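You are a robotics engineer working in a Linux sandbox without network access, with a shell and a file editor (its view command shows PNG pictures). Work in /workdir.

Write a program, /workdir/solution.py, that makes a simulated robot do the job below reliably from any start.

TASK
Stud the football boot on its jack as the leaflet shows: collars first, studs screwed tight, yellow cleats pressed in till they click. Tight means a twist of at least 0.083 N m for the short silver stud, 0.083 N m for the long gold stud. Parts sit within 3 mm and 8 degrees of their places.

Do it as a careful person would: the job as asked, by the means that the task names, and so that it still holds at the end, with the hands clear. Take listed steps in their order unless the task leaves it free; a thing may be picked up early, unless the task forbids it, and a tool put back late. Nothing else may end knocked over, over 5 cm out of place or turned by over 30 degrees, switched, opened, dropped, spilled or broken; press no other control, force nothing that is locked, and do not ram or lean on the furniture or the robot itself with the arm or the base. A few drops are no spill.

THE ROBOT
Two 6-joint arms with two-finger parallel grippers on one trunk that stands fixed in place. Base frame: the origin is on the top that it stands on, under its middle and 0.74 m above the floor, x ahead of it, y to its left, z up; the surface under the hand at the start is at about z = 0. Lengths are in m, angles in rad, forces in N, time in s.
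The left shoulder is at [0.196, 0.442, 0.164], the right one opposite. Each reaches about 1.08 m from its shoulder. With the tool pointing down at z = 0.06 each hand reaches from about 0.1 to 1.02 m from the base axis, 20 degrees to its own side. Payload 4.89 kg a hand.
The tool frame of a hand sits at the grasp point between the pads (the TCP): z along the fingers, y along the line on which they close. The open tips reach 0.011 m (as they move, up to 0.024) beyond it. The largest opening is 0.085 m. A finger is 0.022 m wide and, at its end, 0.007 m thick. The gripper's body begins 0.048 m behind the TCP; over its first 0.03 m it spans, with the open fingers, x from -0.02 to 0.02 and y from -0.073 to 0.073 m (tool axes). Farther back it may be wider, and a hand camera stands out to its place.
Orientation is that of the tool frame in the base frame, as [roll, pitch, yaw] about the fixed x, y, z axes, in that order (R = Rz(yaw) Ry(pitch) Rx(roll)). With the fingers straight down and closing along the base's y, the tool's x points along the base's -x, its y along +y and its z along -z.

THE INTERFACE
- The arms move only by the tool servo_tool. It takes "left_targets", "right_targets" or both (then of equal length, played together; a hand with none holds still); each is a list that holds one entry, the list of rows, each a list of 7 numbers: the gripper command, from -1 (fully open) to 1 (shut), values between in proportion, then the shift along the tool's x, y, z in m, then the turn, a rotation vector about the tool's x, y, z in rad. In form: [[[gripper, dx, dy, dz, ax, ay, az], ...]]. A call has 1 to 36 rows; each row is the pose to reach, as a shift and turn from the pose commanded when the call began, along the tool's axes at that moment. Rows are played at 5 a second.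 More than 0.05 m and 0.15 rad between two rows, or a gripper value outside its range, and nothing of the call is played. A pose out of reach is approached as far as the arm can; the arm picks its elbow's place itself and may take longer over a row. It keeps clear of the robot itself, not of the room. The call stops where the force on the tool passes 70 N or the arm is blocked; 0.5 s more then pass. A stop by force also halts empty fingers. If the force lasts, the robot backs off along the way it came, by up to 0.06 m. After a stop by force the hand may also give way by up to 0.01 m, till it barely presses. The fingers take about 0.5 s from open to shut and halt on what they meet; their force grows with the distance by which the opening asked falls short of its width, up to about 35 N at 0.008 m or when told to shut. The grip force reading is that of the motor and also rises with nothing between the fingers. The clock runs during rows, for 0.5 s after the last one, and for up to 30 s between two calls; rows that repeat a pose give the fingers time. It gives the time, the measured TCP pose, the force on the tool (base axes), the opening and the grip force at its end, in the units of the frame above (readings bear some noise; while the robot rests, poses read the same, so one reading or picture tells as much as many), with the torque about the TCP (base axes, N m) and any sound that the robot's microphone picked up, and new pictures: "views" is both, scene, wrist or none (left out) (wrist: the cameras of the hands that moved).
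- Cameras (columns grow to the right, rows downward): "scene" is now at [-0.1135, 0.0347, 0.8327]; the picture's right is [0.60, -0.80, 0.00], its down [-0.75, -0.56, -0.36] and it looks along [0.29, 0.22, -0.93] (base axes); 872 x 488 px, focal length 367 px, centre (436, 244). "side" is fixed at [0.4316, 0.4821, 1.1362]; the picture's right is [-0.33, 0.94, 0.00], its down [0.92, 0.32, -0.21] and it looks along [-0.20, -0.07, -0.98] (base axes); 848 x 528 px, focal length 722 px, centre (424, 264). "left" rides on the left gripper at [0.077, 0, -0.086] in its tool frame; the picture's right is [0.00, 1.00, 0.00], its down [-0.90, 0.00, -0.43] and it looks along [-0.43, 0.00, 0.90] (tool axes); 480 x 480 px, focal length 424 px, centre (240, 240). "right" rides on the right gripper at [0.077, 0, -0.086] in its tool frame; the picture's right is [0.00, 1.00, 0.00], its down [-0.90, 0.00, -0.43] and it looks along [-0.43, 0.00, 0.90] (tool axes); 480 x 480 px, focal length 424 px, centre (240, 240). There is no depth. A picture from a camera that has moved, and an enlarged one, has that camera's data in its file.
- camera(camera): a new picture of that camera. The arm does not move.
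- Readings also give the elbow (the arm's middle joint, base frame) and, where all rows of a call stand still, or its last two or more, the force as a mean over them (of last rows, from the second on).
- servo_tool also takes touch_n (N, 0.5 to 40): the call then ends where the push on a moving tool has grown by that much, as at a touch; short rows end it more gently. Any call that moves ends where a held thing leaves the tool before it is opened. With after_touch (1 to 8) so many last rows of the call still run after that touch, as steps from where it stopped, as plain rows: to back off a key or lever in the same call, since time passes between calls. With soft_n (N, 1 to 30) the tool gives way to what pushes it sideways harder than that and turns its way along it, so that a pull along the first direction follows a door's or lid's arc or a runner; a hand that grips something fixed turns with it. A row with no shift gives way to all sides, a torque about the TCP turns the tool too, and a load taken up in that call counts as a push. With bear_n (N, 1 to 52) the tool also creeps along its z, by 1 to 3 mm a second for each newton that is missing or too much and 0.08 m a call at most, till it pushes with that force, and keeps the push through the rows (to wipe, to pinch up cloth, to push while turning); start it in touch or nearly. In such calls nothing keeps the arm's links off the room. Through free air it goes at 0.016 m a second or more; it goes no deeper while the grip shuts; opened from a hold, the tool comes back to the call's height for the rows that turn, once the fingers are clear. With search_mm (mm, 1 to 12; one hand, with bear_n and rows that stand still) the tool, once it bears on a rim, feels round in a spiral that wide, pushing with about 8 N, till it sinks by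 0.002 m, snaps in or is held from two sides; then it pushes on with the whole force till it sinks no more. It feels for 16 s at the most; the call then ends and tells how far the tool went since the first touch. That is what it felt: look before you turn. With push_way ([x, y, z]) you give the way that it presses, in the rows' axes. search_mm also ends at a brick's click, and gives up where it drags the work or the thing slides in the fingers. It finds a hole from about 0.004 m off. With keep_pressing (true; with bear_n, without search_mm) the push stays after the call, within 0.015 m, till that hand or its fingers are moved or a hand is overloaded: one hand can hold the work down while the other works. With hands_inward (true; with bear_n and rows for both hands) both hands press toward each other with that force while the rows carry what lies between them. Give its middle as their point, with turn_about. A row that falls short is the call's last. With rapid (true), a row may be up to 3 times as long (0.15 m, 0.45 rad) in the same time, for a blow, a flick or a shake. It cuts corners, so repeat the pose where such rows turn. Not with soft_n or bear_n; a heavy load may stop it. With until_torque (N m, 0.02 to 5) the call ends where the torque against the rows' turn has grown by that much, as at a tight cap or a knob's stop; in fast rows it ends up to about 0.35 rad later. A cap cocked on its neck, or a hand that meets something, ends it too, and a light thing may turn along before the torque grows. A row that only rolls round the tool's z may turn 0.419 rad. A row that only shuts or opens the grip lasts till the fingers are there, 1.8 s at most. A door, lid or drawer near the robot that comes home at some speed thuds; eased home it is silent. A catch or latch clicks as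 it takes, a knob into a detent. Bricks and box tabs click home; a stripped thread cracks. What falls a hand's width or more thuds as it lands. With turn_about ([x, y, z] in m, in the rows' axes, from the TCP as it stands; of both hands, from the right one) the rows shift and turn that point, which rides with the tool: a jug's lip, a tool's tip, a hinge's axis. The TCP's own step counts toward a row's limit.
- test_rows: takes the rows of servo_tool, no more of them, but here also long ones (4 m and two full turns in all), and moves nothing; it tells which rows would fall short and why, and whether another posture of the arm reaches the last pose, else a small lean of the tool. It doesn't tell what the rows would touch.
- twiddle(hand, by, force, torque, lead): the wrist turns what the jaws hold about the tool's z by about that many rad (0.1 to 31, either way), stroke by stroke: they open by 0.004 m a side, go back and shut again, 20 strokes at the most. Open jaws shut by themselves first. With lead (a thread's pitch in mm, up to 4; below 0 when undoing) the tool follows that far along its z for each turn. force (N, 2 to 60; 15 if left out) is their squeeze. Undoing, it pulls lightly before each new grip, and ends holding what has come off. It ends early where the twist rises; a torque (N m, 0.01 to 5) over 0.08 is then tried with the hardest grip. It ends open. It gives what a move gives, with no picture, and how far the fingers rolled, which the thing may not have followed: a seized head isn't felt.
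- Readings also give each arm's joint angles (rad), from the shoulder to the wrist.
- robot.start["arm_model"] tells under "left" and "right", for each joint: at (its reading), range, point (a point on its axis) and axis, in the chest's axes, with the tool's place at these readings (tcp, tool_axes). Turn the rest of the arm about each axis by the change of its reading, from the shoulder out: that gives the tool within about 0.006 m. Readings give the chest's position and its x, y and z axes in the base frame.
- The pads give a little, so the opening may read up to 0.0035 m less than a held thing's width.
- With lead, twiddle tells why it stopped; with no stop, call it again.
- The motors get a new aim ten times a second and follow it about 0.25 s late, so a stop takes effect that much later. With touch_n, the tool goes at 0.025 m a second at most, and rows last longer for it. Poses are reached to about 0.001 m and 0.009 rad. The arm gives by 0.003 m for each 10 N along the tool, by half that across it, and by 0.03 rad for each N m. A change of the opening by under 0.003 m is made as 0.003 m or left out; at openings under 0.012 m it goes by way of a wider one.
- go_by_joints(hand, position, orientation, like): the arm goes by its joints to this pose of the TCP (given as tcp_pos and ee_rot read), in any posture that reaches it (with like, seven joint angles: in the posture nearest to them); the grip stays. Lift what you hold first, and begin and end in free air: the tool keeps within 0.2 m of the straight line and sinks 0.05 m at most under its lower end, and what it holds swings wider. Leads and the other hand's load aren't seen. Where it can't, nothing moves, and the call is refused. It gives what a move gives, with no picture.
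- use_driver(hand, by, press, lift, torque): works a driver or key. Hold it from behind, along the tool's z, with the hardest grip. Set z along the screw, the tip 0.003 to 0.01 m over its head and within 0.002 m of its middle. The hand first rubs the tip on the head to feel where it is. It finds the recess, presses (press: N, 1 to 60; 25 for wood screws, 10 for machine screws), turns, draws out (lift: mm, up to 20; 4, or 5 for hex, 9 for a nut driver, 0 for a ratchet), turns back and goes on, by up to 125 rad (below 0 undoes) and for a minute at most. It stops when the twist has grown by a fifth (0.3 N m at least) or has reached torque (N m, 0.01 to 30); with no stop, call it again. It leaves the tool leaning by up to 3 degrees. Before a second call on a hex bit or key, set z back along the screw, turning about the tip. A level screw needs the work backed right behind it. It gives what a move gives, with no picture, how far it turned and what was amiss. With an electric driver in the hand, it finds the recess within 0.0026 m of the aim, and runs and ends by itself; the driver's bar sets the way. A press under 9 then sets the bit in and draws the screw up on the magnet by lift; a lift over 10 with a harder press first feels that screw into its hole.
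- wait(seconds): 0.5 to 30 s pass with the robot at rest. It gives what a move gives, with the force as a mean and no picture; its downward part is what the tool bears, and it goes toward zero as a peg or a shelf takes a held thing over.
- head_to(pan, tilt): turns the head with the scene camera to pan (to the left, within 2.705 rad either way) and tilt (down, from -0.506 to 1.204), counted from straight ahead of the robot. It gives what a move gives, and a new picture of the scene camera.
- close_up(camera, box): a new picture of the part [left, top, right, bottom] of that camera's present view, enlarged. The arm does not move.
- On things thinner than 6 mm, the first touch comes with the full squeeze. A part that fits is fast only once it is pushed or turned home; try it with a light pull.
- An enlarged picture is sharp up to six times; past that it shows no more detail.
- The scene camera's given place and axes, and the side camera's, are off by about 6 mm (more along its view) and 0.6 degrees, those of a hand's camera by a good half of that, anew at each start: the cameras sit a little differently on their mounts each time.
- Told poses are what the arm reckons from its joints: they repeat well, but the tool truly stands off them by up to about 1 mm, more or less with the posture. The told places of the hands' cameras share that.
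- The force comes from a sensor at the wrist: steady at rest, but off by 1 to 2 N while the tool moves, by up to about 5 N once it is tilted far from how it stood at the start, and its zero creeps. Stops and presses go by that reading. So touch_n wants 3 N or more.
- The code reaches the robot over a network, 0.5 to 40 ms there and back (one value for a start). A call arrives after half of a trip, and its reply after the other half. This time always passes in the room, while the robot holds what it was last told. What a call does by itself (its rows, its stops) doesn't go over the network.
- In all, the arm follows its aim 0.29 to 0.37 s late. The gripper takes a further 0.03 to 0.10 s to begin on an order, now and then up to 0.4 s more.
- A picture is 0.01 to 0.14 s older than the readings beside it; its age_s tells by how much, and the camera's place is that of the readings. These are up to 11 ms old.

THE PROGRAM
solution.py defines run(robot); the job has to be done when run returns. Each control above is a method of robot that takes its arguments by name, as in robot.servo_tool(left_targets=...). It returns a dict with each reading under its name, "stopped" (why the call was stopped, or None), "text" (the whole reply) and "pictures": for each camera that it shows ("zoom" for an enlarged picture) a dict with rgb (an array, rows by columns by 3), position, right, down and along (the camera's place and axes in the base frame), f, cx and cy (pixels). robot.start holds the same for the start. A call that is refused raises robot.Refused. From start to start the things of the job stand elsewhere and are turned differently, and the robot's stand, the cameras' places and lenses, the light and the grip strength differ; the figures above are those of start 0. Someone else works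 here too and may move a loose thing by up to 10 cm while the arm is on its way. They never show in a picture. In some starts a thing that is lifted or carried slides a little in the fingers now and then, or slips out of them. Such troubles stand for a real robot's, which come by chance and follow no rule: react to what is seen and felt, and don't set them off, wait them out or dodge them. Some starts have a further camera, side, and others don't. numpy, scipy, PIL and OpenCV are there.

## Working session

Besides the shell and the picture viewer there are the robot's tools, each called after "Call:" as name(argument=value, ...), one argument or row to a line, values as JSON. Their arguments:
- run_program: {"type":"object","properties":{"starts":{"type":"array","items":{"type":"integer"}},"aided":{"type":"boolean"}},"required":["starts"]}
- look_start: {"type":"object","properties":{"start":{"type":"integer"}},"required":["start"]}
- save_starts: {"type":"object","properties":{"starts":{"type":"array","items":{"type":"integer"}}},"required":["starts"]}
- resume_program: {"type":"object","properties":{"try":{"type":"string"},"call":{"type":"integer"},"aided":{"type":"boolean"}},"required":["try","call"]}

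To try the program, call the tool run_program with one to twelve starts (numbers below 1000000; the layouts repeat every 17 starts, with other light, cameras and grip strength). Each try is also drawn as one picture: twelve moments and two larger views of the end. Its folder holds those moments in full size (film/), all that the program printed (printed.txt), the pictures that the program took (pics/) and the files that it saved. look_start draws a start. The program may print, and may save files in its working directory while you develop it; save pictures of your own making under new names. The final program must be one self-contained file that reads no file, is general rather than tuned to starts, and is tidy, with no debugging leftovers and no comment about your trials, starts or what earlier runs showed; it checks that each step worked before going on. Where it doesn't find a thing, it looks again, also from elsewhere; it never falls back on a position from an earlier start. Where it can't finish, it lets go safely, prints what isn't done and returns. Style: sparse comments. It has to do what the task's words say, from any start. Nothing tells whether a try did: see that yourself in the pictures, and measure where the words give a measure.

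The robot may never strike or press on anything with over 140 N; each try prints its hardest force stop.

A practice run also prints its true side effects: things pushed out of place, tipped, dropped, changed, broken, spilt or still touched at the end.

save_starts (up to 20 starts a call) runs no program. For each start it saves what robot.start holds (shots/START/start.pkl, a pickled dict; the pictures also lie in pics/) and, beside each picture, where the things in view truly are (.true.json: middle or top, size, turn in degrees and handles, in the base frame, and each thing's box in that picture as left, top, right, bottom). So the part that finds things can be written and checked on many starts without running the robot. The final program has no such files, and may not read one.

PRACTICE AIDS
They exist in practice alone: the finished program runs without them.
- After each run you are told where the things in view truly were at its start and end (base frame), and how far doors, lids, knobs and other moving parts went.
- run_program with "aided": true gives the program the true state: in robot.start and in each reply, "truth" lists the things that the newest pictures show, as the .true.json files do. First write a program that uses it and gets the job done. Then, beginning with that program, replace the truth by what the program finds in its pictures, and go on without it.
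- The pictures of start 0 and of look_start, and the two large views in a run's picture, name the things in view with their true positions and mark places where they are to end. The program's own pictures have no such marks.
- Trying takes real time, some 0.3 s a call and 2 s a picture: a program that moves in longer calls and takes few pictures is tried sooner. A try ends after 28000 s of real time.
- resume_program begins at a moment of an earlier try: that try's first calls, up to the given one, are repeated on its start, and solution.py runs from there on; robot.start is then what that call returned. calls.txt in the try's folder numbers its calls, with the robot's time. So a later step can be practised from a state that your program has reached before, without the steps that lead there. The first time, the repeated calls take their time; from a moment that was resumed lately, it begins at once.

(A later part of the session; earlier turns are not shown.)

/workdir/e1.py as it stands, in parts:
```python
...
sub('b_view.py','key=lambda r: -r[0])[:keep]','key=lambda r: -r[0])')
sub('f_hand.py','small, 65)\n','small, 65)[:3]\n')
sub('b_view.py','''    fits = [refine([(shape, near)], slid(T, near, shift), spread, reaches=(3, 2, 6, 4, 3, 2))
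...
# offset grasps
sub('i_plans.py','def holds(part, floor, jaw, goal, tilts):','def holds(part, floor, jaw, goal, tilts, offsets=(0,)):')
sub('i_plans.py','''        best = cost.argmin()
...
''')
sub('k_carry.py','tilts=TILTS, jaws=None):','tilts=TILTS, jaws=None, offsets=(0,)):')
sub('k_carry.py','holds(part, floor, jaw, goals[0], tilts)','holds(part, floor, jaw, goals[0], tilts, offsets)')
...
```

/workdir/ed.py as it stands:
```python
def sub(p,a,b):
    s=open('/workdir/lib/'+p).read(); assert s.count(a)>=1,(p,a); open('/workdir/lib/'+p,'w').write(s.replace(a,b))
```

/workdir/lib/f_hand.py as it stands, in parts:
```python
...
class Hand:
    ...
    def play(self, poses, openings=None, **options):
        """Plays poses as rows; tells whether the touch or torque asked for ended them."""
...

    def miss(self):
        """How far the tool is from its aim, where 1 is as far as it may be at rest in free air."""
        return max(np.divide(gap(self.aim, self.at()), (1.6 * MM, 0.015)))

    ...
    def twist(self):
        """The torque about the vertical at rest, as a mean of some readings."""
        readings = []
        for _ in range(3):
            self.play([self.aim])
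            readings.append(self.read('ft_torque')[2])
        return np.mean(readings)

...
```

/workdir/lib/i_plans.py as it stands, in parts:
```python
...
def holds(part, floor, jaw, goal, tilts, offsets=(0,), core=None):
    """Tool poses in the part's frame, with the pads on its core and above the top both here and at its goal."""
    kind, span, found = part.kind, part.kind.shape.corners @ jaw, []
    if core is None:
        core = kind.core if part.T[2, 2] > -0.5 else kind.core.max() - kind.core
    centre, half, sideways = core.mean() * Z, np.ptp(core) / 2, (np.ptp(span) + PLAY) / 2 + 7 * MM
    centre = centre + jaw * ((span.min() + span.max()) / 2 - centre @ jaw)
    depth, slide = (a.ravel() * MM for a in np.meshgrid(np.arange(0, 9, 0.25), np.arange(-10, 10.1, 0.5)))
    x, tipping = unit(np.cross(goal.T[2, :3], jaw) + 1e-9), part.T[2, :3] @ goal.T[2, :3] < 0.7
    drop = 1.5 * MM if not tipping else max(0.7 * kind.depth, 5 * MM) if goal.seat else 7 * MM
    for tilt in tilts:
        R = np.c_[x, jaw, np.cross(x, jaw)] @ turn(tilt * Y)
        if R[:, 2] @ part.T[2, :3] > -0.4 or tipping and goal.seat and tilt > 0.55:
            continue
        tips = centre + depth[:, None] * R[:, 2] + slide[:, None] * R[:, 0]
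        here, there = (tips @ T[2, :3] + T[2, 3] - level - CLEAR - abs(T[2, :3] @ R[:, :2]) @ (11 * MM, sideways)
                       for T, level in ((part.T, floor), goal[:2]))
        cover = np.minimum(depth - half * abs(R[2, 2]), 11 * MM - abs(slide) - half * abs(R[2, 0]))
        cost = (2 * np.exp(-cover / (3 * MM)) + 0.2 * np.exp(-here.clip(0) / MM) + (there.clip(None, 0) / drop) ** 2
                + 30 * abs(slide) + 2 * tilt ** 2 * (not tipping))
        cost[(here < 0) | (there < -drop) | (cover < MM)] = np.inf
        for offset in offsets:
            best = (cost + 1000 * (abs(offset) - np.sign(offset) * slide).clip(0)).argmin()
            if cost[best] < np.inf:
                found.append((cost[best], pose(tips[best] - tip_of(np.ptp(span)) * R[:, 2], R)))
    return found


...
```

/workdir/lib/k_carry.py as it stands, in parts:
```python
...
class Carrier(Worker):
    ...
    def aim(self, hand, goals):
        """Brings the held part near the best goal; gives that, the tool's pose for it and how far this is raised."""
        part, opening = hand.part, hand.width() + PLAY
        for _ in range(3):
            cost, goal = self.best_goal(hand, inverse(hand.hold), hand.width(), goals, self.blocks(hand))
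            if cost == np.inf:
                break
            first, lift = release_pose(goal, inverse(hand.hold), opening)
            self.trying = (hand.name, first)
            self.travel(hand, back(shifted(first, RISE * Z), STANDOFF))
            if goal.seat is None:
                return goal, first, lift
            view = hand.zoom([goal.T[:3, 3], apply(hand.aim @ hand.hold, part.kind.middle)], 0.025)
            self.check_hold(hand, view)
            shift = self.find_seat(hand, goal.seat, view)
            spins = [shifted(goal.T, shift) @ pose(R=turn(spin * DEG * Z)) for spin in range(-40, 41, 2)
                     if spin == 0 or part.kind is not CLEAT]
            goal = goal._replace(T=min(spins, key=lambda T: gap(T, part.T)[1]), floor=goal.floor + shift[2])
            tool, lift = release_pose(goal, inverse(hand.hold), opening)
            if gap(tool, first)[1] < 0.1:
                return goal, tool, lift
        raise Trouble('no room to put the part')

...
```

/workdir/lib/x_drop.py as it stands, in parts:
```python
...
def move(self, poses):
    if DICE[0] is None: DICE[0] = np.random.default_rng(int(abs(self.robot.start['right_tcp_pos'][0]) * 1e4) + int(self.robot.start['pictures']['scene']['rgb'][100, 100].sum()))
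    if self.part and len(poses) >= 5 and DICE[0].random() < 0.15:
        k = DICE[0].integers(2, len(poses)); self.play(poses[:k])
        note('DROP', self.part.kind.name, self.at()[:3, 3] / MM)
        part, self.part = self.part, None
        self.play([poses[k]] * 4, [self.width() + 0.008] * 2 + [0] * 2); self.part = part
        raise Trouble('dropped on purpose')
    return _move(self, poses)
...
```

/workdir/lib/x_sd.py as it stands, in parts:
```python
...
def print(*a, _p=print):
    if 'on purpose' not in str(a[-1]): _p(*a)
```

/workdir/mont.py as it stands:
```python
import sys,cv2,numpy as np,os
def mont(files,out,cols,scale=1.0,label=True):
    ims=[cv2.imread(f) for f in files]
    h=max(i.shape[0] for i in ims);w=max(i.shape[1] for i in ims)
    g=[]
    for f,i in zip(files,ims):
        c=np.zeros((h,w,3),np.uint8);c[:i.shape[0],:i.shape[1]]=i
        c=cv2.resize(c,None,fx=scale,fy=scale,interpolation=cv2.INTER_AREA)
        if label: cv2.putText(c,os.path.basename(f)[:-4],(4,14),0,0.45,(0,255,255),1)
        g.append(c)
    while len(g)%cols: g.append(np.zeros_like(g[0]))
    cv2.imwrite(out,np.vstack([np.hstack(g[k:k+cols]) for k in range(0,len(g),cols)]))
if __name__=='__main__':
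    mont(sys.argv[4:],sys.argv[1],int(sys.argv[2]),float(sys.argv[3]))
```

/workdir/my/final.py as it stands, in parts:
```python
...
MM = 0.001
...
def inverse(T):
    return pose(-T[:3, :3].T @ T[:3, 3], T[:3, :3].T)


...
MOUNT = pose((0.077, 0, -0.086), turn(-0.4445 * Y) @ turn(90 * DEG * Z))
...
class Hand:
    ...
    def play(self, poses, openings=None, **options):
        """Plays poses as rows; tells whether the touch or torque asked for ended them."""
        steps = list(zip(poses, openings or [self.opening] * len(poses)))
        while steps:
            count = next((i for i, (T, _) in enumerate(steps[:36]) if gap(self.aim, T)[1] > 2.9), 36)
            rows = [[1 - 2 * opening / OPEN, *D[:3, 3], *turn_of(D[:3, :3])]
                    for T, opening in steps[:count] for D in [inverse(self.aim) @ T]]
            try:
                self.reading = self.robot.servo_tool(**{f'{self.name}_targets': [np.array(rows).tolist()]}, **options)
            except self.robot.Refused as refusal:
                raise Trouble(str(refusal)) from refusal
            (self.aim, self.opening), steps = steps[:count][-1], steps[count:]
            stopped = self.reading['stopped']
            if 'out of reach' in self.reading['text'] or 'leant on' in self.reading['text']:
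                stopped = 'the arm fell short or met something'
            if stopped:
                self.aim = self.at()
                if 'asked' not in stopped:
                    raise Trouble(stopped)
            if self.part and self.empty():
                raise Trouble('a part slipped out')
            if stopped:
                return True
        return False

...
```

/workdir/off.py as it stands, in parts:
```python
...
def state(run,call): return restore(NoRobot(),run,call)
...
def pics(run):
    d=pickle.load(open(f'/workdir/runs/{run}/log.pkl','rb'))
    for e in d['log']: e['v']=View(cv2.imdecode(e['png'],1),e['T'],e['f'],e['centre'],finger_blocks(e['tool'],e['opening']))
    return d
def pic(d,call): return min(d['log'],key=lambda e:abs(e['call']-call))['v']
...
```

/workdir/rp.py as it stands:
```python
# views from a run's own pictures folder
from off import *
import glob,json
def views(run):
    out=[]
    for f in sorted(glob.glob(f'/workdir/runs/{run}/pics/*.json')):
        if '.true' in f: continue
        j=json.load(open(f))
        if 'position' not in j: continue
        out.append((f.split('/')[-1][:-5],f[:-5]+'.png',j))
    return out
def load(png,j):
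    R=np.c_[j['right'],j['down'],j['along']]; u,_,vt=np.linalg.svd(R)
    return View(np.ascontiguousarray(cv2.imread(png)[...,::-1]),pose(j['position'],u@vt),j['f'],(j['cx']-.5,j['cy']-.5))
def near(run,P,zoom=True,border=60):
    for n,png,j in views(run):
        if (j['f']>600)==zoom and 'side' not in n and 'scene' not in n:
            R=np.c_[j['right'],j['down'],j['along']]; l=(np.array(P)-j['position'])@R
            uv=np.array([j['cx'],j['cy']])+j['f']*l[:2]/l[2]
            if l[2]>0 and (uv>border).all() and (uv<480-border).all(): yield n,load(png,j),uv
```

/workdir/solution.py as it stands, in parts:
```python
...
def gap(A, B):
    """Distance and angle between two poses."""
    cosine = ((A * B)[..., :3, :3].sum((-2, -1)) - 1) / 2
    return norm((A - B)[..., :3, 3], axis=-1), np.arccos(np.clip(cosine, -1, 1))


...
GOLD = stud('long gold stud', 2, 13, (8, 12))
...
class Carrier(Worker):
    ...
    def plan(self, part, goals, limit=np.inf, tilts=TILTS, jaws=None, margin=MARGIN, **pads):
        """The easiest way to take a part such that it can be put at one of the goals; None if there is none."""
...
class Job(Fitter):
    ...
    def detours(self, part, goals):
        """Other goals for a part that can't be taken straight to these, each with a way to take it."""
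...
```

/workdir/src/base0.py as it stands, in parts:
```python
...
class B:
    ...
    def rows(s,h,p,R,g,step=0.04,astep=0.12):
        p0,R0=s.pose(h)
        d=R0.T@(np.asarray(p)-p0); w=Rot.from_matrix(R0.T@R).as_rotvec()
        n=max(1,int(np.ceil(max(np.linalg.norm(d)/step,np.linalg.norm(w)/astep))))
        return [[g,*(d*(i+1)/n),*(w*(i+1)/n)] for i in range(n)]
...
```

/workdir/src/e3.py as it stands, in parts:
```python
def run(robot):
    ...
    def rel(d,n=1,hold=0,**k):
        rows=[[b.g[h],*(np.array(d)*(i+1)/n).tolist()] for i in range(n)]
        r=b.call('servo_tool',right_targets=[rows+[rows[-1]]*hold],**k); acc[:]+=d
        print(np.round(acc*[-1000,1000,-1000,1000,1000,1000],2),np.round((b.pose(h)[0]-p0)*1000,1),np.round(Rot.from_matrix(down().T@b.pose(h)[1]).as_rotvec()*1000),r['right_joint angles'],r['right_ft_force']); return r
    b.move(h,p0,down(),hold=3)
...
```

```bash
cd /workdir && cat > dg.py <<'E'
from off import *
d=pics('051_start80')
for t in d['trace']:
    if 481<=t['n']<=497 and t['name']=='servo_tool':
        r=t['reply']; a=t['args']; rows=np.array(a.get('right_targets',[[[0]*7]])[0])
        print(t['n'],len(rows),rows[-1][:4].round(4),[k for k in a if 'targets' not in k],np.round(np.array(r['right_tcp_pos'])/MM,1),r['right_ft_force'],r['right_gripper_width'],str(r['stopped'])[:40])
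g=[]
for c in (482,488,489,492,499):
    i=np.ascontiguousarray(pic(d,c).rgb[...,::-1]); cv2.putText(i,str(c),(5,20),0,.7,(0,255,255),2); g.append(cv2.resize(i,(300,300)))
d=pics('051_start83')
for c in (491,504,1016,1249,1256):
    i=np.ascontiguousarray(pic(d,c).rgb[...,::-1]); cv2.putText(i,str(c),(5,20),0,.7,(0,255,255),2); g.append(cv2.resize(i,(300,300)))
cv2.imwrite('my/s80.png',np.vstack([np.hstack(g[:5]),np.hstack(g[5:])]))
E
python3 dg.py; grep -n "long go" runs/051_start80/notes.txt | sed -n 1,22p | cut -c1-120
```

```text
481 23 [ 0.4588  0.0806  0.0156 -0.035 ] [] [ 338.5 -193.1   74. ] [-0.6, -0.7, 0.0] 0.0228 None
483 2 [ 0.4588 -0.      0.0003 -0.    ] [] [ 338.5 -193.    74. ] [-0.7, -0.8, 0.2] 0.0228 None
484 13 [ 0.4588  0.     -0.      0.045 ] ['touch_n'] [ 338.8 -192.9   28.9] [-0.3, -1.1, -0.9] 0.0228 None
485 5 [1. 0. 0. 0.] [] [ 339.5 -192.7   35.2] [-2.6, -1.3, 17.6] 0.0072 None
486 3 [ 1.     0.     0.    -0.012] [] [ 338.8 -192.7   36.7] [-0.7, 0.0, 8.4] 0.0 stopped in row 3 (right hand): the force
487 4 [ 1.     0.     0.    -0.045] [] [ 338.7 -192.7   52.1] [-0.5, -1.2, -0.8] 0.0 stopped in row 2 (right hand): the held 
488 6 [ 1.     -0.0188 -0.0113 -0.1036] [] [ 334.9 -215.1  155.6] [0.6, 0.2, -0.9] 0.0 None
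490 3 [0.4588 0.     0.     0.    ] [] [ 335.  -215.1  155.4] [0.9, 0.1, -1.0] 0.0228 None
491 6 [ 0.4588 -0.0145  0.0013  0.0833] [] [ 336.5 -193.2   74.1] [0.0, -0.9, 0.0] 0.0228 None
493 2 [ 0.4588 -0.0001 -0.0003 -0.    ] [] [ 336.4 -193.2   74.2] [0.0, -1.1, 0.2] 0.0228 None
494 13 [0.4588 0.     0.     0.045 ] ['touch_n'] [ 336.  -193.2   29.1] [0.4, -0.8, -0.6] 0.0228 None
495 5 [1. 0. 0. 0.] [] [ 336.5 -192.9   36.9] [-0.8, -0.5, 0.0] 0.0 stopped in row 4 (right hand): the force
496 4 [ 1.     0.     0.    -0.045] [] [ 335.8 -193.    81.5] [-0.6, -0.6, 0.0] 0.0 None
497 3 [0.4588 0.     0.     0.    ] [] [ 335.9 -193.    81.5] [-0.5, -0.6, 0.0] 0.0228 None
5:73 found long go [377.5,94.3,6.5] lean 90.00 False
7:78 found long go [519.8,-93.2,6.5] lean 90.00 False
60:167 --- long gold stud [377.5,94.3,6.5] relay 0
61:170 recheck long go [86.,36.,14.,60.,52.] [0.,0.1,-0.] 0.05
65:181 found long go [273.,-154.8,22.5] lean 90.00 False
67:181 --- long gold stud [273.,-154.8,22.5] direct 0
68:183 recheck long go [13.,1.,-8.,-3.,-4.] [2.1,-6.7,0.] 0.69
69:183 TROUBLE a long gold stud is not where it should be
71:188 found long go [361.9,-112.7,22.5] lean 90.00 False
94:222 --- long gold stud [519.8,-93.2,6.5] relay 0
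95:226 recheck long go [84.,30.,15.,60.,52.] [-0.4,-0.2,-0.] 0.30
97:231 DROP long gold stud [352.6,-146.5,90.3]
100:236 found long go [334.6,-183.8,6.5] lean 90.00 False
167:352 --- long gold stud [361.9,-112.7,22.5] relay 0
168:355 recheck long go [82.,33.,14.,60.,54.] [0.1,-0.2,-0.] 0.08
172:366 found long go [273.,-67.9,22.5] lean 90.00 False
174:366 --- long gold stud [273.,-67.9,22.5] direct 0
175:368 recheck long go [85.,33.,13.,59.,46.] [0.,0.2,-0.] 0.14
181:381 recheck long go [83.,25.,9.,59.,49.] [-0.9,0.5,-0.] 57.96
199:411 --- long gold stud [334.6,-183.8,6.5] relay 0
200:414 recheck long go [86.,32.,15.,58.,51.] [0.,0.,0.] 0.03
202:417 TROUBLE the fingers missed a long gold stud
```

View /workdir/my/s80.png

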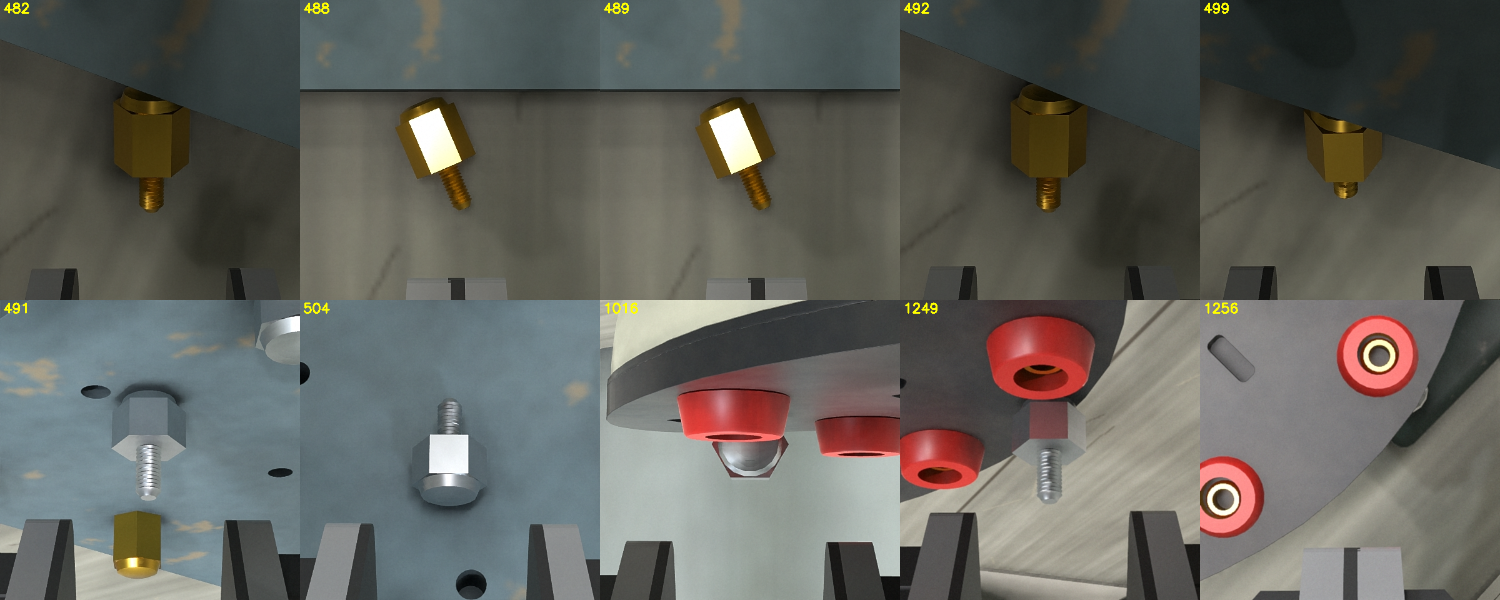

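```bash
cd /workdir && cat > /tmp/e.py <<'E'
from ed import sub
sub('i_plans.py','''            best = (cost + 1000 * (abs(offset) - np.sign(offset) * slide).clip(0)).argmin()
''','''            aside = 1000 * (abs(offset) - np.sign(offset) * slide).clip(0) + 2 * np.exp(-depth / (3 * MM))
            best = (cost + aside * bool(offset)).argmin()
''')
E
cat > dg.py <<'E'
from off import *
job=state('051_start80',479)
part=[p for p in job.bench.parts if p.kind is GOLD and not p.seat][0]
goals=job.goals(job.bench.stands,part)
for k,(g,ways) in enumerate(job.detours(part,goals)):
    p=job.plan(part,g,**ways)
    if p: T=p.T@p.grasp; print(k,p.cost,T[:3,3]/MM,T[:3,2]); break
E
python3 dg.py; python3 - < /tmp/e.py; python3 dg.py; cp -r lib lib_bak_052; python3 fin.py /workdir/solution.py; cp solution.py my/final_052.py; grep -nE "note\(|DEV|pickle|open\(|truth|traceback" solution.py; grep -n "#" solution.py | cut -c1-140
```

```text
3 3.5992549161333955 [ 338.1326 -192.6093   28.8565] [-0.  0. -1.]
3 4.636530530878787 [ 338.1326 -192.6093   26.1065] [-0.  0. -1.]
2016 lines
unused local edges eye
unused global _
unused global _
unused global _
unused global _
undefined set()
22:# A picture that shows nothing usable ends in one of the numerical errors.
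26:# ---------------------------------------------------------------- geometry
83:# -------------------------------------------------------------- kinematics
141:# ---------------------------------------------------------------- pictures
221:# ------------------------------------------------------------------ shapes
393:# ------------------------------------------------------------------- parts
394:# Each part's frame has z up as it sits on the boot, and its origin on the face it sits on.
512:# --------------------------------------------------------------- obstacles
628:# Link, place along it and radius: seven balls for the wrist, nine for the arm and two for the shoulder.
715:# ---------------------------------------------------------------- fixtures
716:# Sizes in mm, in each fixture's own frame, which lies on the bench.
725:# Sections of the boot from toe to heel: y, the sole's two edges, the lowest point.
766:# ------------------------------------------------------------------- hands
948:# ------------------------------------------------------------------ survey
1095:# ------------------------------------------------------------------- bench
1241:# ------------------------------------------------------------------ grasps
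1325:# ------------------------------------------------------ moving and looking
1478:# ---------------------------------------------------------------- carrying
1716:# --------------------------------------------------------------- fastening
1859:# ----------------------------------------------------------------- the job
1969:            self.lost.insert(0, self.trying[1][:3, 3])  # a part that is missing may lie in the way there
```

Call:
run_program(
  starts=[143,144,145,146,147,148],
)

```text
start 143: the program ran to its end; ended at 2246 s after 1417 calls; force stops 0; side effects: none; picture: runs/052_start143/film.png
truly, at the start (base frame, m): red stud collar middle [0.285, 0.19, 0.02], turned -90.0 degrees; red stud collar middle [0.299, 0.234, 0.016], turned -125.0 degrees; red stud collar middle [0.305, 0.289, 0.012], turned -87.0 degrees; red stud collar middle [0.345, 0.19, 0.02], turned -90.0 degrees; red stud collar middle [0.345, 0.24, 0.02], turned -90.0 degrees; red stud collar middle [0.345, 0.29, 0.02], turned -90.0 degrees; short silver stud middle [0.212, -0.116, 0.006], turned 57.0 degrees; short silver stud middle [0.423, -0.424, 0.006], turned -72.0 degrees; short silver stud middle [0.188, -0.344, 0.006], turned -48.0 degrees; short silver stud middle [0.215, 0.014, 0.006], turned 163.0 degrees; long gold stud middle [0.125, -0.154, 0.006], turned -24.0 degrees; long gold stud middle [0.547, -0.272, 0.006], turned 92.0 degrees; yellow cleat middle [0.467, -0.204, 0.004], turned -136.0 degrees; yellow cleat middle [0.302, -0.113, 0.004], turned -85.0 degrees; leaflet middle [0.564, 0.096, 0.133], turned -93.0 degrees
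truly, at the end (base frame, m): red stud collar middle [0.372, 0.084, 0.122], turned -99.0 degrees; red stud collar middle [0.336, -0.076, 0.122], turned 160.0 degrees; red stud collar middle [0.378, -0.076, 0.122], turned 177.0 degrees; red stud collar middle [0.339, 0.084, 0.122], turned -51.0 degrees; red stud collar middle [0.329, -0.026, 0.122], turned 158.0 degrees; red stud collar middle [0.381, -0.026, 0.122], turned -6.0 degrees; short silver stud middle [0.335, -0.076, 0.125], turned 135.0 degrees; short silver stud middle [0.378, -0.076, 0.125], turned -42.0 degrees; short silver stud middle [0.329, -0.026, 0.125], turned 104.0 degrees; short silver stud middle [0.381, -0.026, 0.125], turned -72.0 degrees; long gold stud middle [0.338, 0.084, 0.128], turned 136.0 degrees; long gold stud middle [0.372, 0.084, 0.128], turned 79.0 degrees; yellow cleat middle [0.359, -0.106, 0.121], turned -89.0 degrees; yellow cleat middle [0.356, -0.051, 0.121], turned -89.0 degrees
The boot is studded.

start 144: the program ran to its end; ended at 2367 s after 1497 calls; force stops 0; side effects: none; picture: runs/052_start144/film.png
truly, at the start (base frame, m): red stud collar middle [0.332, 0.354, 0.016], turned -95.0 degrees; red stud collar middle [0.335, 0.39, 0.02], turned -90.0 degrees; red stud collar middle [0.348, 0.442, 0.016], turned -90.0 degrees; red stud collar middle [0.395, 0.34, 0.02], turned -90.0 degrees; red stud collar middle [0.376, 0.383, 0.012], turned -73.0 degrees; red stud collar middle [0.395, 0.44, 0.02], turned -90.0 degrees; short silver stud middle [0.209, 0.091, 0.006], turned 10.0 degrees; short silver stud middle [0.283, -0.237, 0.006], turned -43.0 degrees; short silver stud middle [0.275, -0.195, 0.006], turned 87.0 degrees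; short silver stud middle [0.355, -0.189, 0.006], turned -107.0 degrees; long gold stud middle [0.223, -0.173, 0.006], turned 8.0 degrees; long gold stud middle [0.511, -0.194, 0.006], turned 165.0 degrees; yellow cleat middle [0.542, -0.016, 0.004], turned 115.0 degrees; yellow cleat middle [0.619, -0.067, 0.004], turned 152.0 degrees; leaflet middle [0.586, 0.238, 0.133], turned -97.0 degrees
truly, at the end (base frame, m): red stud collar middle [0.428, 0.074, 0.122], turned -121.0 degrees; red stud collar middle [0.385, 0.074, 0.122], turned -64.0 degrees; red stud collar middle [0.431, 0.124, 0.122], turned -8.0 degrees; red stud collar middle [0.422, 0.234, 0.122], turned -156.0 degrees; red stud collar middle [0.379, 0.124, 0.122], turned -15.0 degrees; red stud collar middle [0.388, 0.235, 0.122], turned -126.0 degrees; short silver stud middle [0.431, 0.124, 0.125], turned 171.0 degrees; short silver stud middle [0.379, 0.124, 0.125], turned -98.0 degrees; short silver stud middle [0.429, 0.074, 0.125], turned 98.0 degrees; short silver stud middle [0.386, 0.074, 0.125], turned -130.0 degrees; long gold stud middle [0.388, 0.234, 0.128], turned 143.0 degrees; long gold stud middle [0.422, 0.234, 0.128], turned -100.0 degrees; yellow cleat middle [0.409, 0.044, 0.121], turned -89.0 degrees; yellow cleat middle [0.406, 0.099, 0.121], turned -91.0 degrees
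Held up: a long gold stud is not where it should be
Held up: stopped in row 4 (left hand): the held thing left the tool; the commanded pose is now the measured one
The boot is studded.

start 145: the program ran to its end; ended at 2545 s after 1640 calls; force stops 0; side effects: none; picture: runs/052_start145/film.png
truly, at the start (base frame, m): red stud collar middle [0.355, 0.395, 0.012], turned -85.0 degrees; red stud collar middle [0.335, 0.44, 0.02], turned -90.0 degrees; red stud collar middle [0.353, 0.48, 0.012], turned -86.0 degrees; red stud collar middle [0.395, 0.39, 0.02], turned -90.0 degrees; red stud collar middle [0.399, 0.453, 0.016], turned -90.0 degrees; red stud collar middle [0.395, 0.49, 0.02], turned -90.0 degrees; short silver stud middle [0.34, 0.17, 0.006], turned 163.0 degrees; short silver stud middle [0.205, -0.118, 0.006], turned 141.0 degrees; short silver stud middle [0.57, -0.094, 0.006], turned 176.0 degrees; short silver stud middle [0.209, -0.005, 0.006], turned 76.0 degrees; long gold stud middle [0.507, -0.156, 0.006], turned 1.0 degrees; long gold stud middle [0.466, 0.098, 0.006], turned -119.0 degrees; yellow cleat middle [0.512, -0.106, 0.004], turned -35.0 degrees; yellow cleat middle [0.503, -0.055, 0.004], turned 25.0 degrees; leaflet middle [0.621, 0.192, 0.133], turned -94.0 degrees; small brush wheel middle [0.395, -0.255, 0.017], turned -90.0 degrees
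truly, at the end (base frame, m): red stud collar middle [0.428, 0.124, 0.122], turned -17.0 degrees; red stud collar middle [0.388, 0.284, 0.122], turned -115.0 degrees; red stud collar middle [0.386, 0.124, 0.122], turned 12.0 degrees; red stud collar middle [0.422, 0.284, 0.122], turned -128.0 degrees; red stud collar middle [0.379, 0.174, 0.122], turned -83.0 degrees; red stud collar middle [0.431, 0.174, 0.122], turned -23.0 degrees; short silver stud middle [0.386, 0.124, 0.125], turned -91.0 degrees; short silver stud middle [0.379, 0.174, 0.125], turned 74.0 degrees; short silver stud middle [0.431, 0.174, 0.125], turned 165.0 degrees; short silver stud middle [0.429, 0.124, 0.125], turned 43.0 degrees; long gold stud middle [0.388, 0.284, 0.128], turned 11.0 degrees; long gold stud middle [0.422, 0.284, 0.128], turned 75.0 degrees; yellow cleat middle [0.409, 0.094, 0.121], turned -91.0 degrees; yellow cleat middle [0.406, 0.149, 0.121], turned -90.0 degrees
The boot is studded.

start 146: the program ran to its end; ended at 2316 s after 1428 calls; force stops 0; side effects: none; picture: runs/052_start146/film.png
truly, at the start (base frame, m): red stud collar middle [0.335, 0.49, 0.02], turned -90.0 degrees; red stud collar middle [0.349, 0.541, 0.016], turned -88.0 degrees; red stud collar middle [0.352, 0.585, 0.012], turned -91.0 degrees; red stud collar middle [0.397, 0.503, 0.016], turned -85.0 degrees; red stud collar middle [0.395, 0.538, 0.02], turned -88.0 degrees; red stud collar middle [0.393, 0.577, 0.016], turned -94.0 degrees; short silver stud middle [0.273, 0.409, 0.006], turned 66.0 degrees; short silver stud middle [0.632, 0.055, 0.006], turned -31.0 degrees; short silver stud middle [0.469, -0.064, 0.006], turned -113.0 degrees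; short silver stud middle [0.281, 0.258, 0.006], turned -120.0 degrees; long gold stud middle [0.386, -0.072, 0.006], turned -139.0 degrees; long gold stud middle [0.597, 0.003, 0.006], turned -36.0 degrees; yellow cleat middle [0.578, 0.101, 0.004], turned 150.0 degrees; yellow cleat middle [0.455, 0.035, 0.019], turned -90.0 degrees; small brush wheel middle [0.395, -0.155, 0.017], turned -90.0 degrees; rubber drum middle [0.465, -0.28, 0.03], turned -90.0 degrees
truly, at the end (base frame, m): red stud collar middle [0.388, 0.384, 0.122], turned -132.0 degrees; red stud collar middle [0.378, 0.274, 0.122], turned -8.0 degrees; red stud collar middle [0.428, 0.224, 0.122], turned -24.0 degrees; red stud collar middle [0.431, 0.274, 0.122], turned -82.0 degrees; red stud collar middle [0.421, 0.384, 0.122], turned -35.0 degrees; red stud collar middle [0.385, 0.224, 0.122], turned -97.0 degrees; short silver stud middle [0.379, 0.274, 0.125], turned -149.0 degrees; short silver stud middle [0.431, 0.274, 0.125], turned 166.0 degrees; short silver stud middle [0.386, 0.224, 0.125], turned -10.0 degrees; short silver stud middle [0.429, 0.224, 0.125], turned -71.0 degrees; long gold stud middle [0.422, 0.384, 0.128], turned -56.0 degrees; long gold stud middle [0.388, 0.384, 0.128], turned 17.0 degrees; yellow cleat middle [0.409, 0.194, 0.121], turned 90.0 degrees; yellow cleat middle [0.406, 0.249, 0.121], turned -90.0 degrees
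The boot is studded.

start 147: the program ran to its end; ended at 2400 s after 1409 calls; force stops 0; side effects: none; picture: runs/052_start147/film.png
truly, at the start (base frame, m): red stud collar middle [0.339, 0.505, 0.015], turned -89.0 degrees; red stud collar middle [0.335, 0.54, 0.02], turned -90.0 degrees; red stud collar middle [0.335, 0.59, 0.02], turned -90.0 degrees; red stud collar middle [0.383, 0.504, 0.012], turned -81.0 degrees; red stud collar middle [0.395, 0.54, 0.02], turned -90.0 degrees; red stud collar middle [0.38, 0.579, 0.012], turned -95.0 degrees; short silver stud middle [0.288, -0.075, 0.006], turned -146.0 degrees; short silver stud middle [0.501, 0.265, 0.006], turned -65.0 degrees; short silver stud middle [0.161, 0.181, 0.006], turned -4.0 degrees; short silver stud middle [0.294, 0.343, 0.006], turned -19.0 degrees; long gold stud middle [0.583, 0.019, 0.006], turned 147.0 degrees; long gold stud middle [0.207, 0.065, 0.006], turned 88.0 degrees; yellow cleat middle [0.595, 0.089, 0.004], turned 57.0 degrees; yellow cleat middle [0.505, 0.081, 0.004], turned -49.0 degrees; small brush wheel middle [0.395, -0.155, 0.017], turned -90.0 degrees; steel flange middle [0.275, -0.18, 0.004], turned -90.0 degrees
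truly, at the end (base frame, m): red stud collar middle [0.379, 0.274, 0.122], turned -85.0 degrees; red stud collar middle [0.388, 0.384, 0.122], turned -12.0 degrees; red stud collar middle [0.422, 0.384, 0.122], turned -99.0 degrees; red stud collar middle [0.429, 0.224, 0.122], turned -119.0 degrees; red stud collar middle [0.431, 0.274, 0.122], turned -65.0 degrees; red stud collar middle [0.386, 0.224, 0.122], turned 136.0 degrees; short silver stud middle [0.431, 0.274, 0.125], turned -95.0 degrees; short silver stud middle [0.385, 0.224, 0.125], turned 0.0 degrees; short silver stud middle [0.379, 0.274, 0.125], turned 164.0 degrees; short silver stud middle [0.428, 0.224, 0.125], turned -167.0 degrees; long gold stud middle [0.422, 0.384, 0.128], turned 133.0 degrees; long gold stud middle [0.388, 0.384, 0.128], turned -178.0 degrees; yellow cleat middle [0.406, 0.249, 0.121], turned 91.0 degrees; yellow cleat middle [0.409, 0.194, 0.121], turned -91.0 degrees
Held up: the fingers missed a short silver stud
Held up: a long gold stud is not where it should be
Held up: stopped in row 7 (right hand): the held thing left the tool; the commanded pose is now the measured one
The boot is studded.

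start 148: the program ran to its end; ended at 2844 s after 1673 calls; force stops 1, the hardest at 70 N; side effects: none; picture: runs/052_start148/film.png
truly, at the start (base frame, m): red stud collar middle [0.235, 0.34, 0.02], turned -90.0 degrees; red stud collar middle [0.234, 0.391, 0.02], turned -89.0 degrees; red stud collar middle [0.235, 0.44, 0.02], turned -90.0 degrees; red stud collar middle [0.295, 0.34, 0.02], turned -90.0 degrees; red stud collar middle [0.276, 0.391, 0.012], turned -87.0 degrees; red stud collar middle [0.295, 0.44, 0.02], turned -90.0 degrees; short silver stud middle [0.394, 0.182, 0.006], turned -113.0 degrees; short silver stud middle [0.043, -0.095, 0.006], turned -16.0 degrees; short silver stud middle [0.443, -0.17, 0.006], turned 12.0 degrees; short silver stud middle [0.09, -0.201, 0.006], turned 67.0 degrees; long gold stud middle [0.519, -0.093, 0.006], turned -85.0 degrees; long gold stud middle [0.377, 0.095, 0.006], turned -173.0 degrees; yellow cleat middle [0.451, -0.122, 0.004], turned 131.0 degrees; yellow cleat middle [0.374, 0.037, 0.004], turned 29.0 degrees; leaflet middle [0.531, 0.152, 0.133], turned -89.0 degrees
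truly, at the end (base frame, m): red stud collar middle [0.279, 0.124, 0.122], turned 6.0 degrees; red stud collar middle [0.286, 0.074, 0.122], turned -172.0 degrees; red stud collar middle [0.331, 0.124, 0.122], turned 26.0 degrees; red stud collar middle [0.322, 0.234, 0.122], turned -128.0 degrees; red stud collar middle [0.328, 0.074, 0.122], turned 158.0 degrees; red stud collar middle [0.288, 0.234, 0.122], turned -100.0 degrees; short silver stud middle [0.329, 0.074, 0.125], turned 169.0 degrees; short silver stud middle [0.285, 0.074, 0.125], turned 47.0 degrees; short silver stud middle [0.279, 0.124, 0.125], turned 112.0 degrees; short silver stud middle [0.331, 0.124, 0.125], turned -73.0 degrees; long gold stud middle [0.322, 0.234, 0.128], turned -158.0 degrees; long gold stud middle [0.288, 0.234, 0.128], turned 19.0 degrees; yellow cleat middle [0.309, 0.044, 0.121], turned -90.0 degrees; yellow cleat middle [0.306, 0.099, 0.121], turned -89.0 degrees
Held up: stopped in row 14 (left hand): the held thing left the tool; the commanded pose is now the measured one
Held up: a long gold stud is not where it should be
Held up: stopped in row 13 (right hand): the held thing left the tool; the commanded pose is now the measured one
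Held up: stopped in row 18 (right hand): the held thing left the tool; the commanded pose is now the measured one
Held up: stopped in row 3 (left hand): the force on the tool passed its limit at 70 N (the readings are from after the stop); the commanded pose is now the measured one
Held up: stopped in row 17 (left hand): the held thing left the tool; the commanded pose is now the measured one
The boot is studded.
```

```bash
cd /workdir && cat runs/052_start148/printed.txt | cut -c1-100; head -3 runs/052_start148/calls.txt; cat > dg.py <<'E'
from rp import *
for n,png,j in views('052_start148'):
    if int(n.split('_')[0])>120 and 'side' not in n and 'scene' not in n:
        v=load(png,j); t=v.T@inverse(MOUNT); print(n.replace('_zoom','z').replace('_left','L').replace('_right','R'),*(t[:3,3]/MM).round().astype(int),end=' | ')
E
python3 dg.py; cat runs/052_start148/pics/$(ls runs/052_start148/pics | grep json | sed -n 50p)
```

```text
Held up: stopped in row 14 (left hand): the held thing left the tool; the commanded pose is now the 
Held up: a long gold stud is not where it should be
Held up: stopped in row 13 (right hand): the held thing left the tool; the commanded pose is now the
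Held up: stopped in row 18 (right hand): the held thing left the tool; the commanded pose is now the
Held up: stopped in row 3 (left hand): the force on the tool passed its limit at 70 N (the readings 
Held up: stopped in row 17 (left hand): the held thing left the tool; the commanded pose is now the 
The boot is studded.
1 4.8 s servo_tool
2 6.9 s servo_tool
3 9.7 s servo_tool
1145z 294 -89 88 | 1151z 285 73 209 | 130z 315 -38 171 | 1317z 235 -40 88 | 1323z 321 233 209 | 134z 325 -127 57 | 142z 376 -78 172 | 143L 376 -78 172 | 145z 385 -65 172 | 1500z 294 -139 87 | 1506z 288 233 208 | 150z 383 -109 61 | 157z 356 -106 94 | 166z 357 -104 82 | 1688z 355 -65 88 | 1694z 310 43 201 | 1701z 311 45 189 | 170z 522 -117 70 | 1717z 355 -115 87 | 1723z 307 98 201 | 1731z 309 99 190 | 173z 498 -115 155 | 174R 498 -115 155 | 177z 563 -189 156 | 180z 391 46 69 | 193z 296 -136 171 | 198z 301 -167 58 | 204z 355 -151 97 | 212z 355 -151 85 | 215z 392 97 69 | 229z 251 -133 172 | 234z 332 -181 56 | 241z 273 -118 96 | 248z 272 -118 84 | 251z 437 -172 70 | 263z 208 -48 171 | 266z 271 -114 61 | 273z 225 -54 94 | 280z 225 -55 82 | 283z 92 -198 70 | 291z 234 -174 172 | 292R 234 -175 171 | 293z 234 -175 171 | 296z 196 -135 55 | 304z 237 -143 172 | 305R 237 -143 172 | 306z 237 -143 172 | 307z 237 -143 172 | 309z 343 -148 172 | 310z 342 -148 172 | 311z 342 -148 172 | 314z 236 -153 172 | 315R 236 -153 172 | 317z 236 -171 172 | 318z 236 -171 172 | 320z 99 -179 159 | 322z 196 -139 156 | 324z 371 -95 171 | 329L 231 412 472 | 331L 428 412 486 | 333L 427 195 486 | 335L 230 195 472 | 339R 232 -21 472 | 341R 429 -21 485 | 343R 429 -237 485 | 345R 232 -238 471 | 348z 247 -310 156 | 351z 206 -258 54 | 357z 278 -165 89 | 364z 278 -163 78 | 367z 58 -99 70 | 379z 296 -92 172 | 381z 316 -114 62 | 388z 277 -57 95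 | 395z 277 -57 82 | 397z 404 202 70 | 409z 339 -49 172 | 411z 352 -76 61 | 417z 257 -41 95 | 424z 257 -41 82 | 428z 575 -164 71 | 439z 506 -281 158 | 444z 461 -241 45 | 450z 256 -74 95 | 457z 257 -72 83 | 461z 305 441 87 | 470z 298 235 202 | 477z 298 237 189 | 480z 308 348 87 | 487z 337 233 201 | 495z 339 234 189 | 498z 257 439 85 | 506z 277 145 199 | 512z 278 156 274 | 515z 280 127 190 | 522z 332 127 203 | 529z 331 126 190 | 532z 249 336 88 | 539z 279 139 202 | 547z 280 141 189 | 550z 252 381 86 | 557z 285 23 274 | 558L 285 23 274 | 559z 285 23 274 | 562z 291 391 79 | 568z 324 58 201 | 576z 325 61 189 | 579z 288 111 190 | 590z 159 -156 159 | 593z 139 -124 70 | 605z 167 -134 156 | 608z 148 -155 71 | 614z 285 73 202 | 621z 286 72 190 | 624z 235 -91 87 | 631z 279 123 209 | 775z 234 -141 86 | 781z 331 123 207 | 980z 294 -40 87 | 986z 328 74 208 | {"position": [0.2931, 0.443, 0.2819], "right": [-0.7029, 0.7113, -0.0031], "down": [0.7113, 0.7029, 0.0068], "along": [0.007, 0.0027, -1.0], "f": 1784.6, "cx": 153.7, "cy": 791.6, "age_s": 0.039}
```

```bash
cd /workdir && P=runs/052_start148/pics; python3 mont.py my/m148.png 6 0.45 $P/{283,291,293,296,304,348,351,367,428,439,444,498,506,512,515,550,552,562}_zoom.png
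```

```text
[ WARN:0@0.168] global loadsave.cpp:275 findDecoder imread_('runs/052_start148/pics/552_zoom.png'): can't open/read file: check file path/integrity
Traceback (most recent call last):
  File "/workdir/mont.py", line 14, in <module>
    mont(sys.argv[4:],sys.argv[1],int(sys.argv[2]),float(sys.argv[3]))
    ~~~~^^^^^^^^^^^^^^^^^^^^^^^^^^^^^^^^^^^^^^^^^^^^^^^^^^^^^^^^^^^^^^
  File "/workdir/mont.py", line 4, in mont
    h=max(i.shape[0] for i in ims);w=max(i.shape[1] for i in ims)
  File "/workdir/mont.py", line 4, in <genexpr>
    h=max(i.shape[0] for i in ims);w=max(i.shape[1] for i in ims)
          ^^^^^^^
AttributeError: 'NoneType' object has no attribute 'shape'
```

View /workdir/my/m148.png

```text
The path /workdir/my/m148.png does not exist. Please provide a valid path.
```

```bash
cd /workdir && P=runs/052_start148/pics; python3 mont.py my/m148.png 6 0.45 $P/{348,351,367,428,439,444,498,506,512,515,550,562}_zoom.png
```

```text
(no output)
```

View /workdir/my/m148.png

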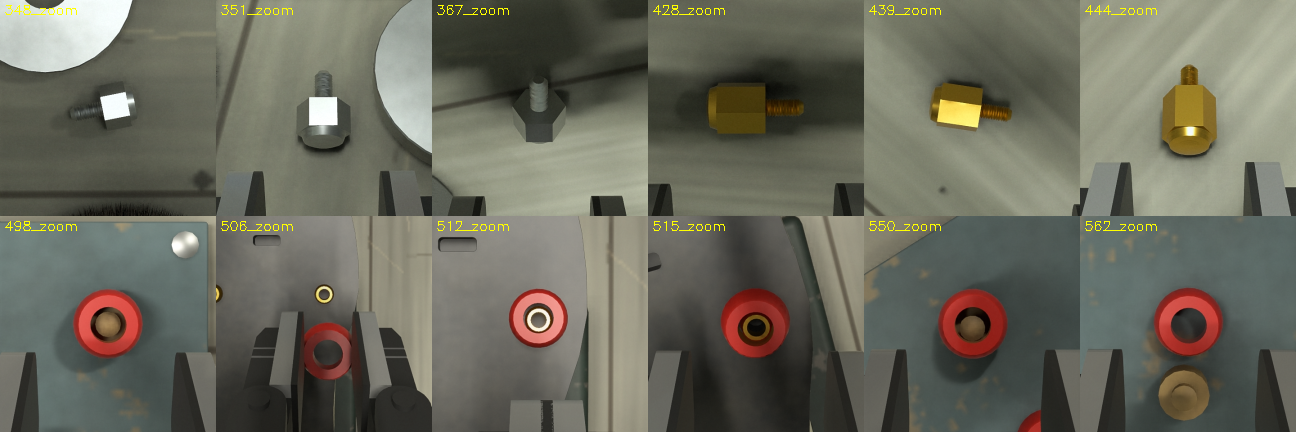

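```bash
cd /workdir && cat > /tmp/e.py <<'E'
from ed import sub
sub('k_carry.py','''            if gap(tool, first)[1] < 0.1:
''','''            hand.pause()
            if gap(tool, first)[1] < 0.1:
''')
sub('f_hand.py','''            self.play([self.aim])
            readings''','''            self.pause()
            readings''')
sub('f_hand.py','''    def miss(self):
''','''    def pause(self):
        """Stands still for fresh readings, which also tell whether a held part is still there."""
        self.play([self.aim])

    def miss(self):
''')
E
python3 - < /tmp/e.py; cp -r lib lib_bak_053; python3 fin.py /workdir/solution.py; cp solution.py my/final_053.py; diff my/final_052.py solution.py
```

```text
2021 lines
unused local edges eye
unused global _
unused global _
unused global _
unused global _
undefined set()
840a841,844
>     def pause(self):
>         """Stands still for fresh readings, which also tell whether a held part is still there."""
>         self.play([self.aim])
> 
888c892
<             self.play([self.aim])
---
>             self.pause()
1675a1680
>             hand.pause()
```

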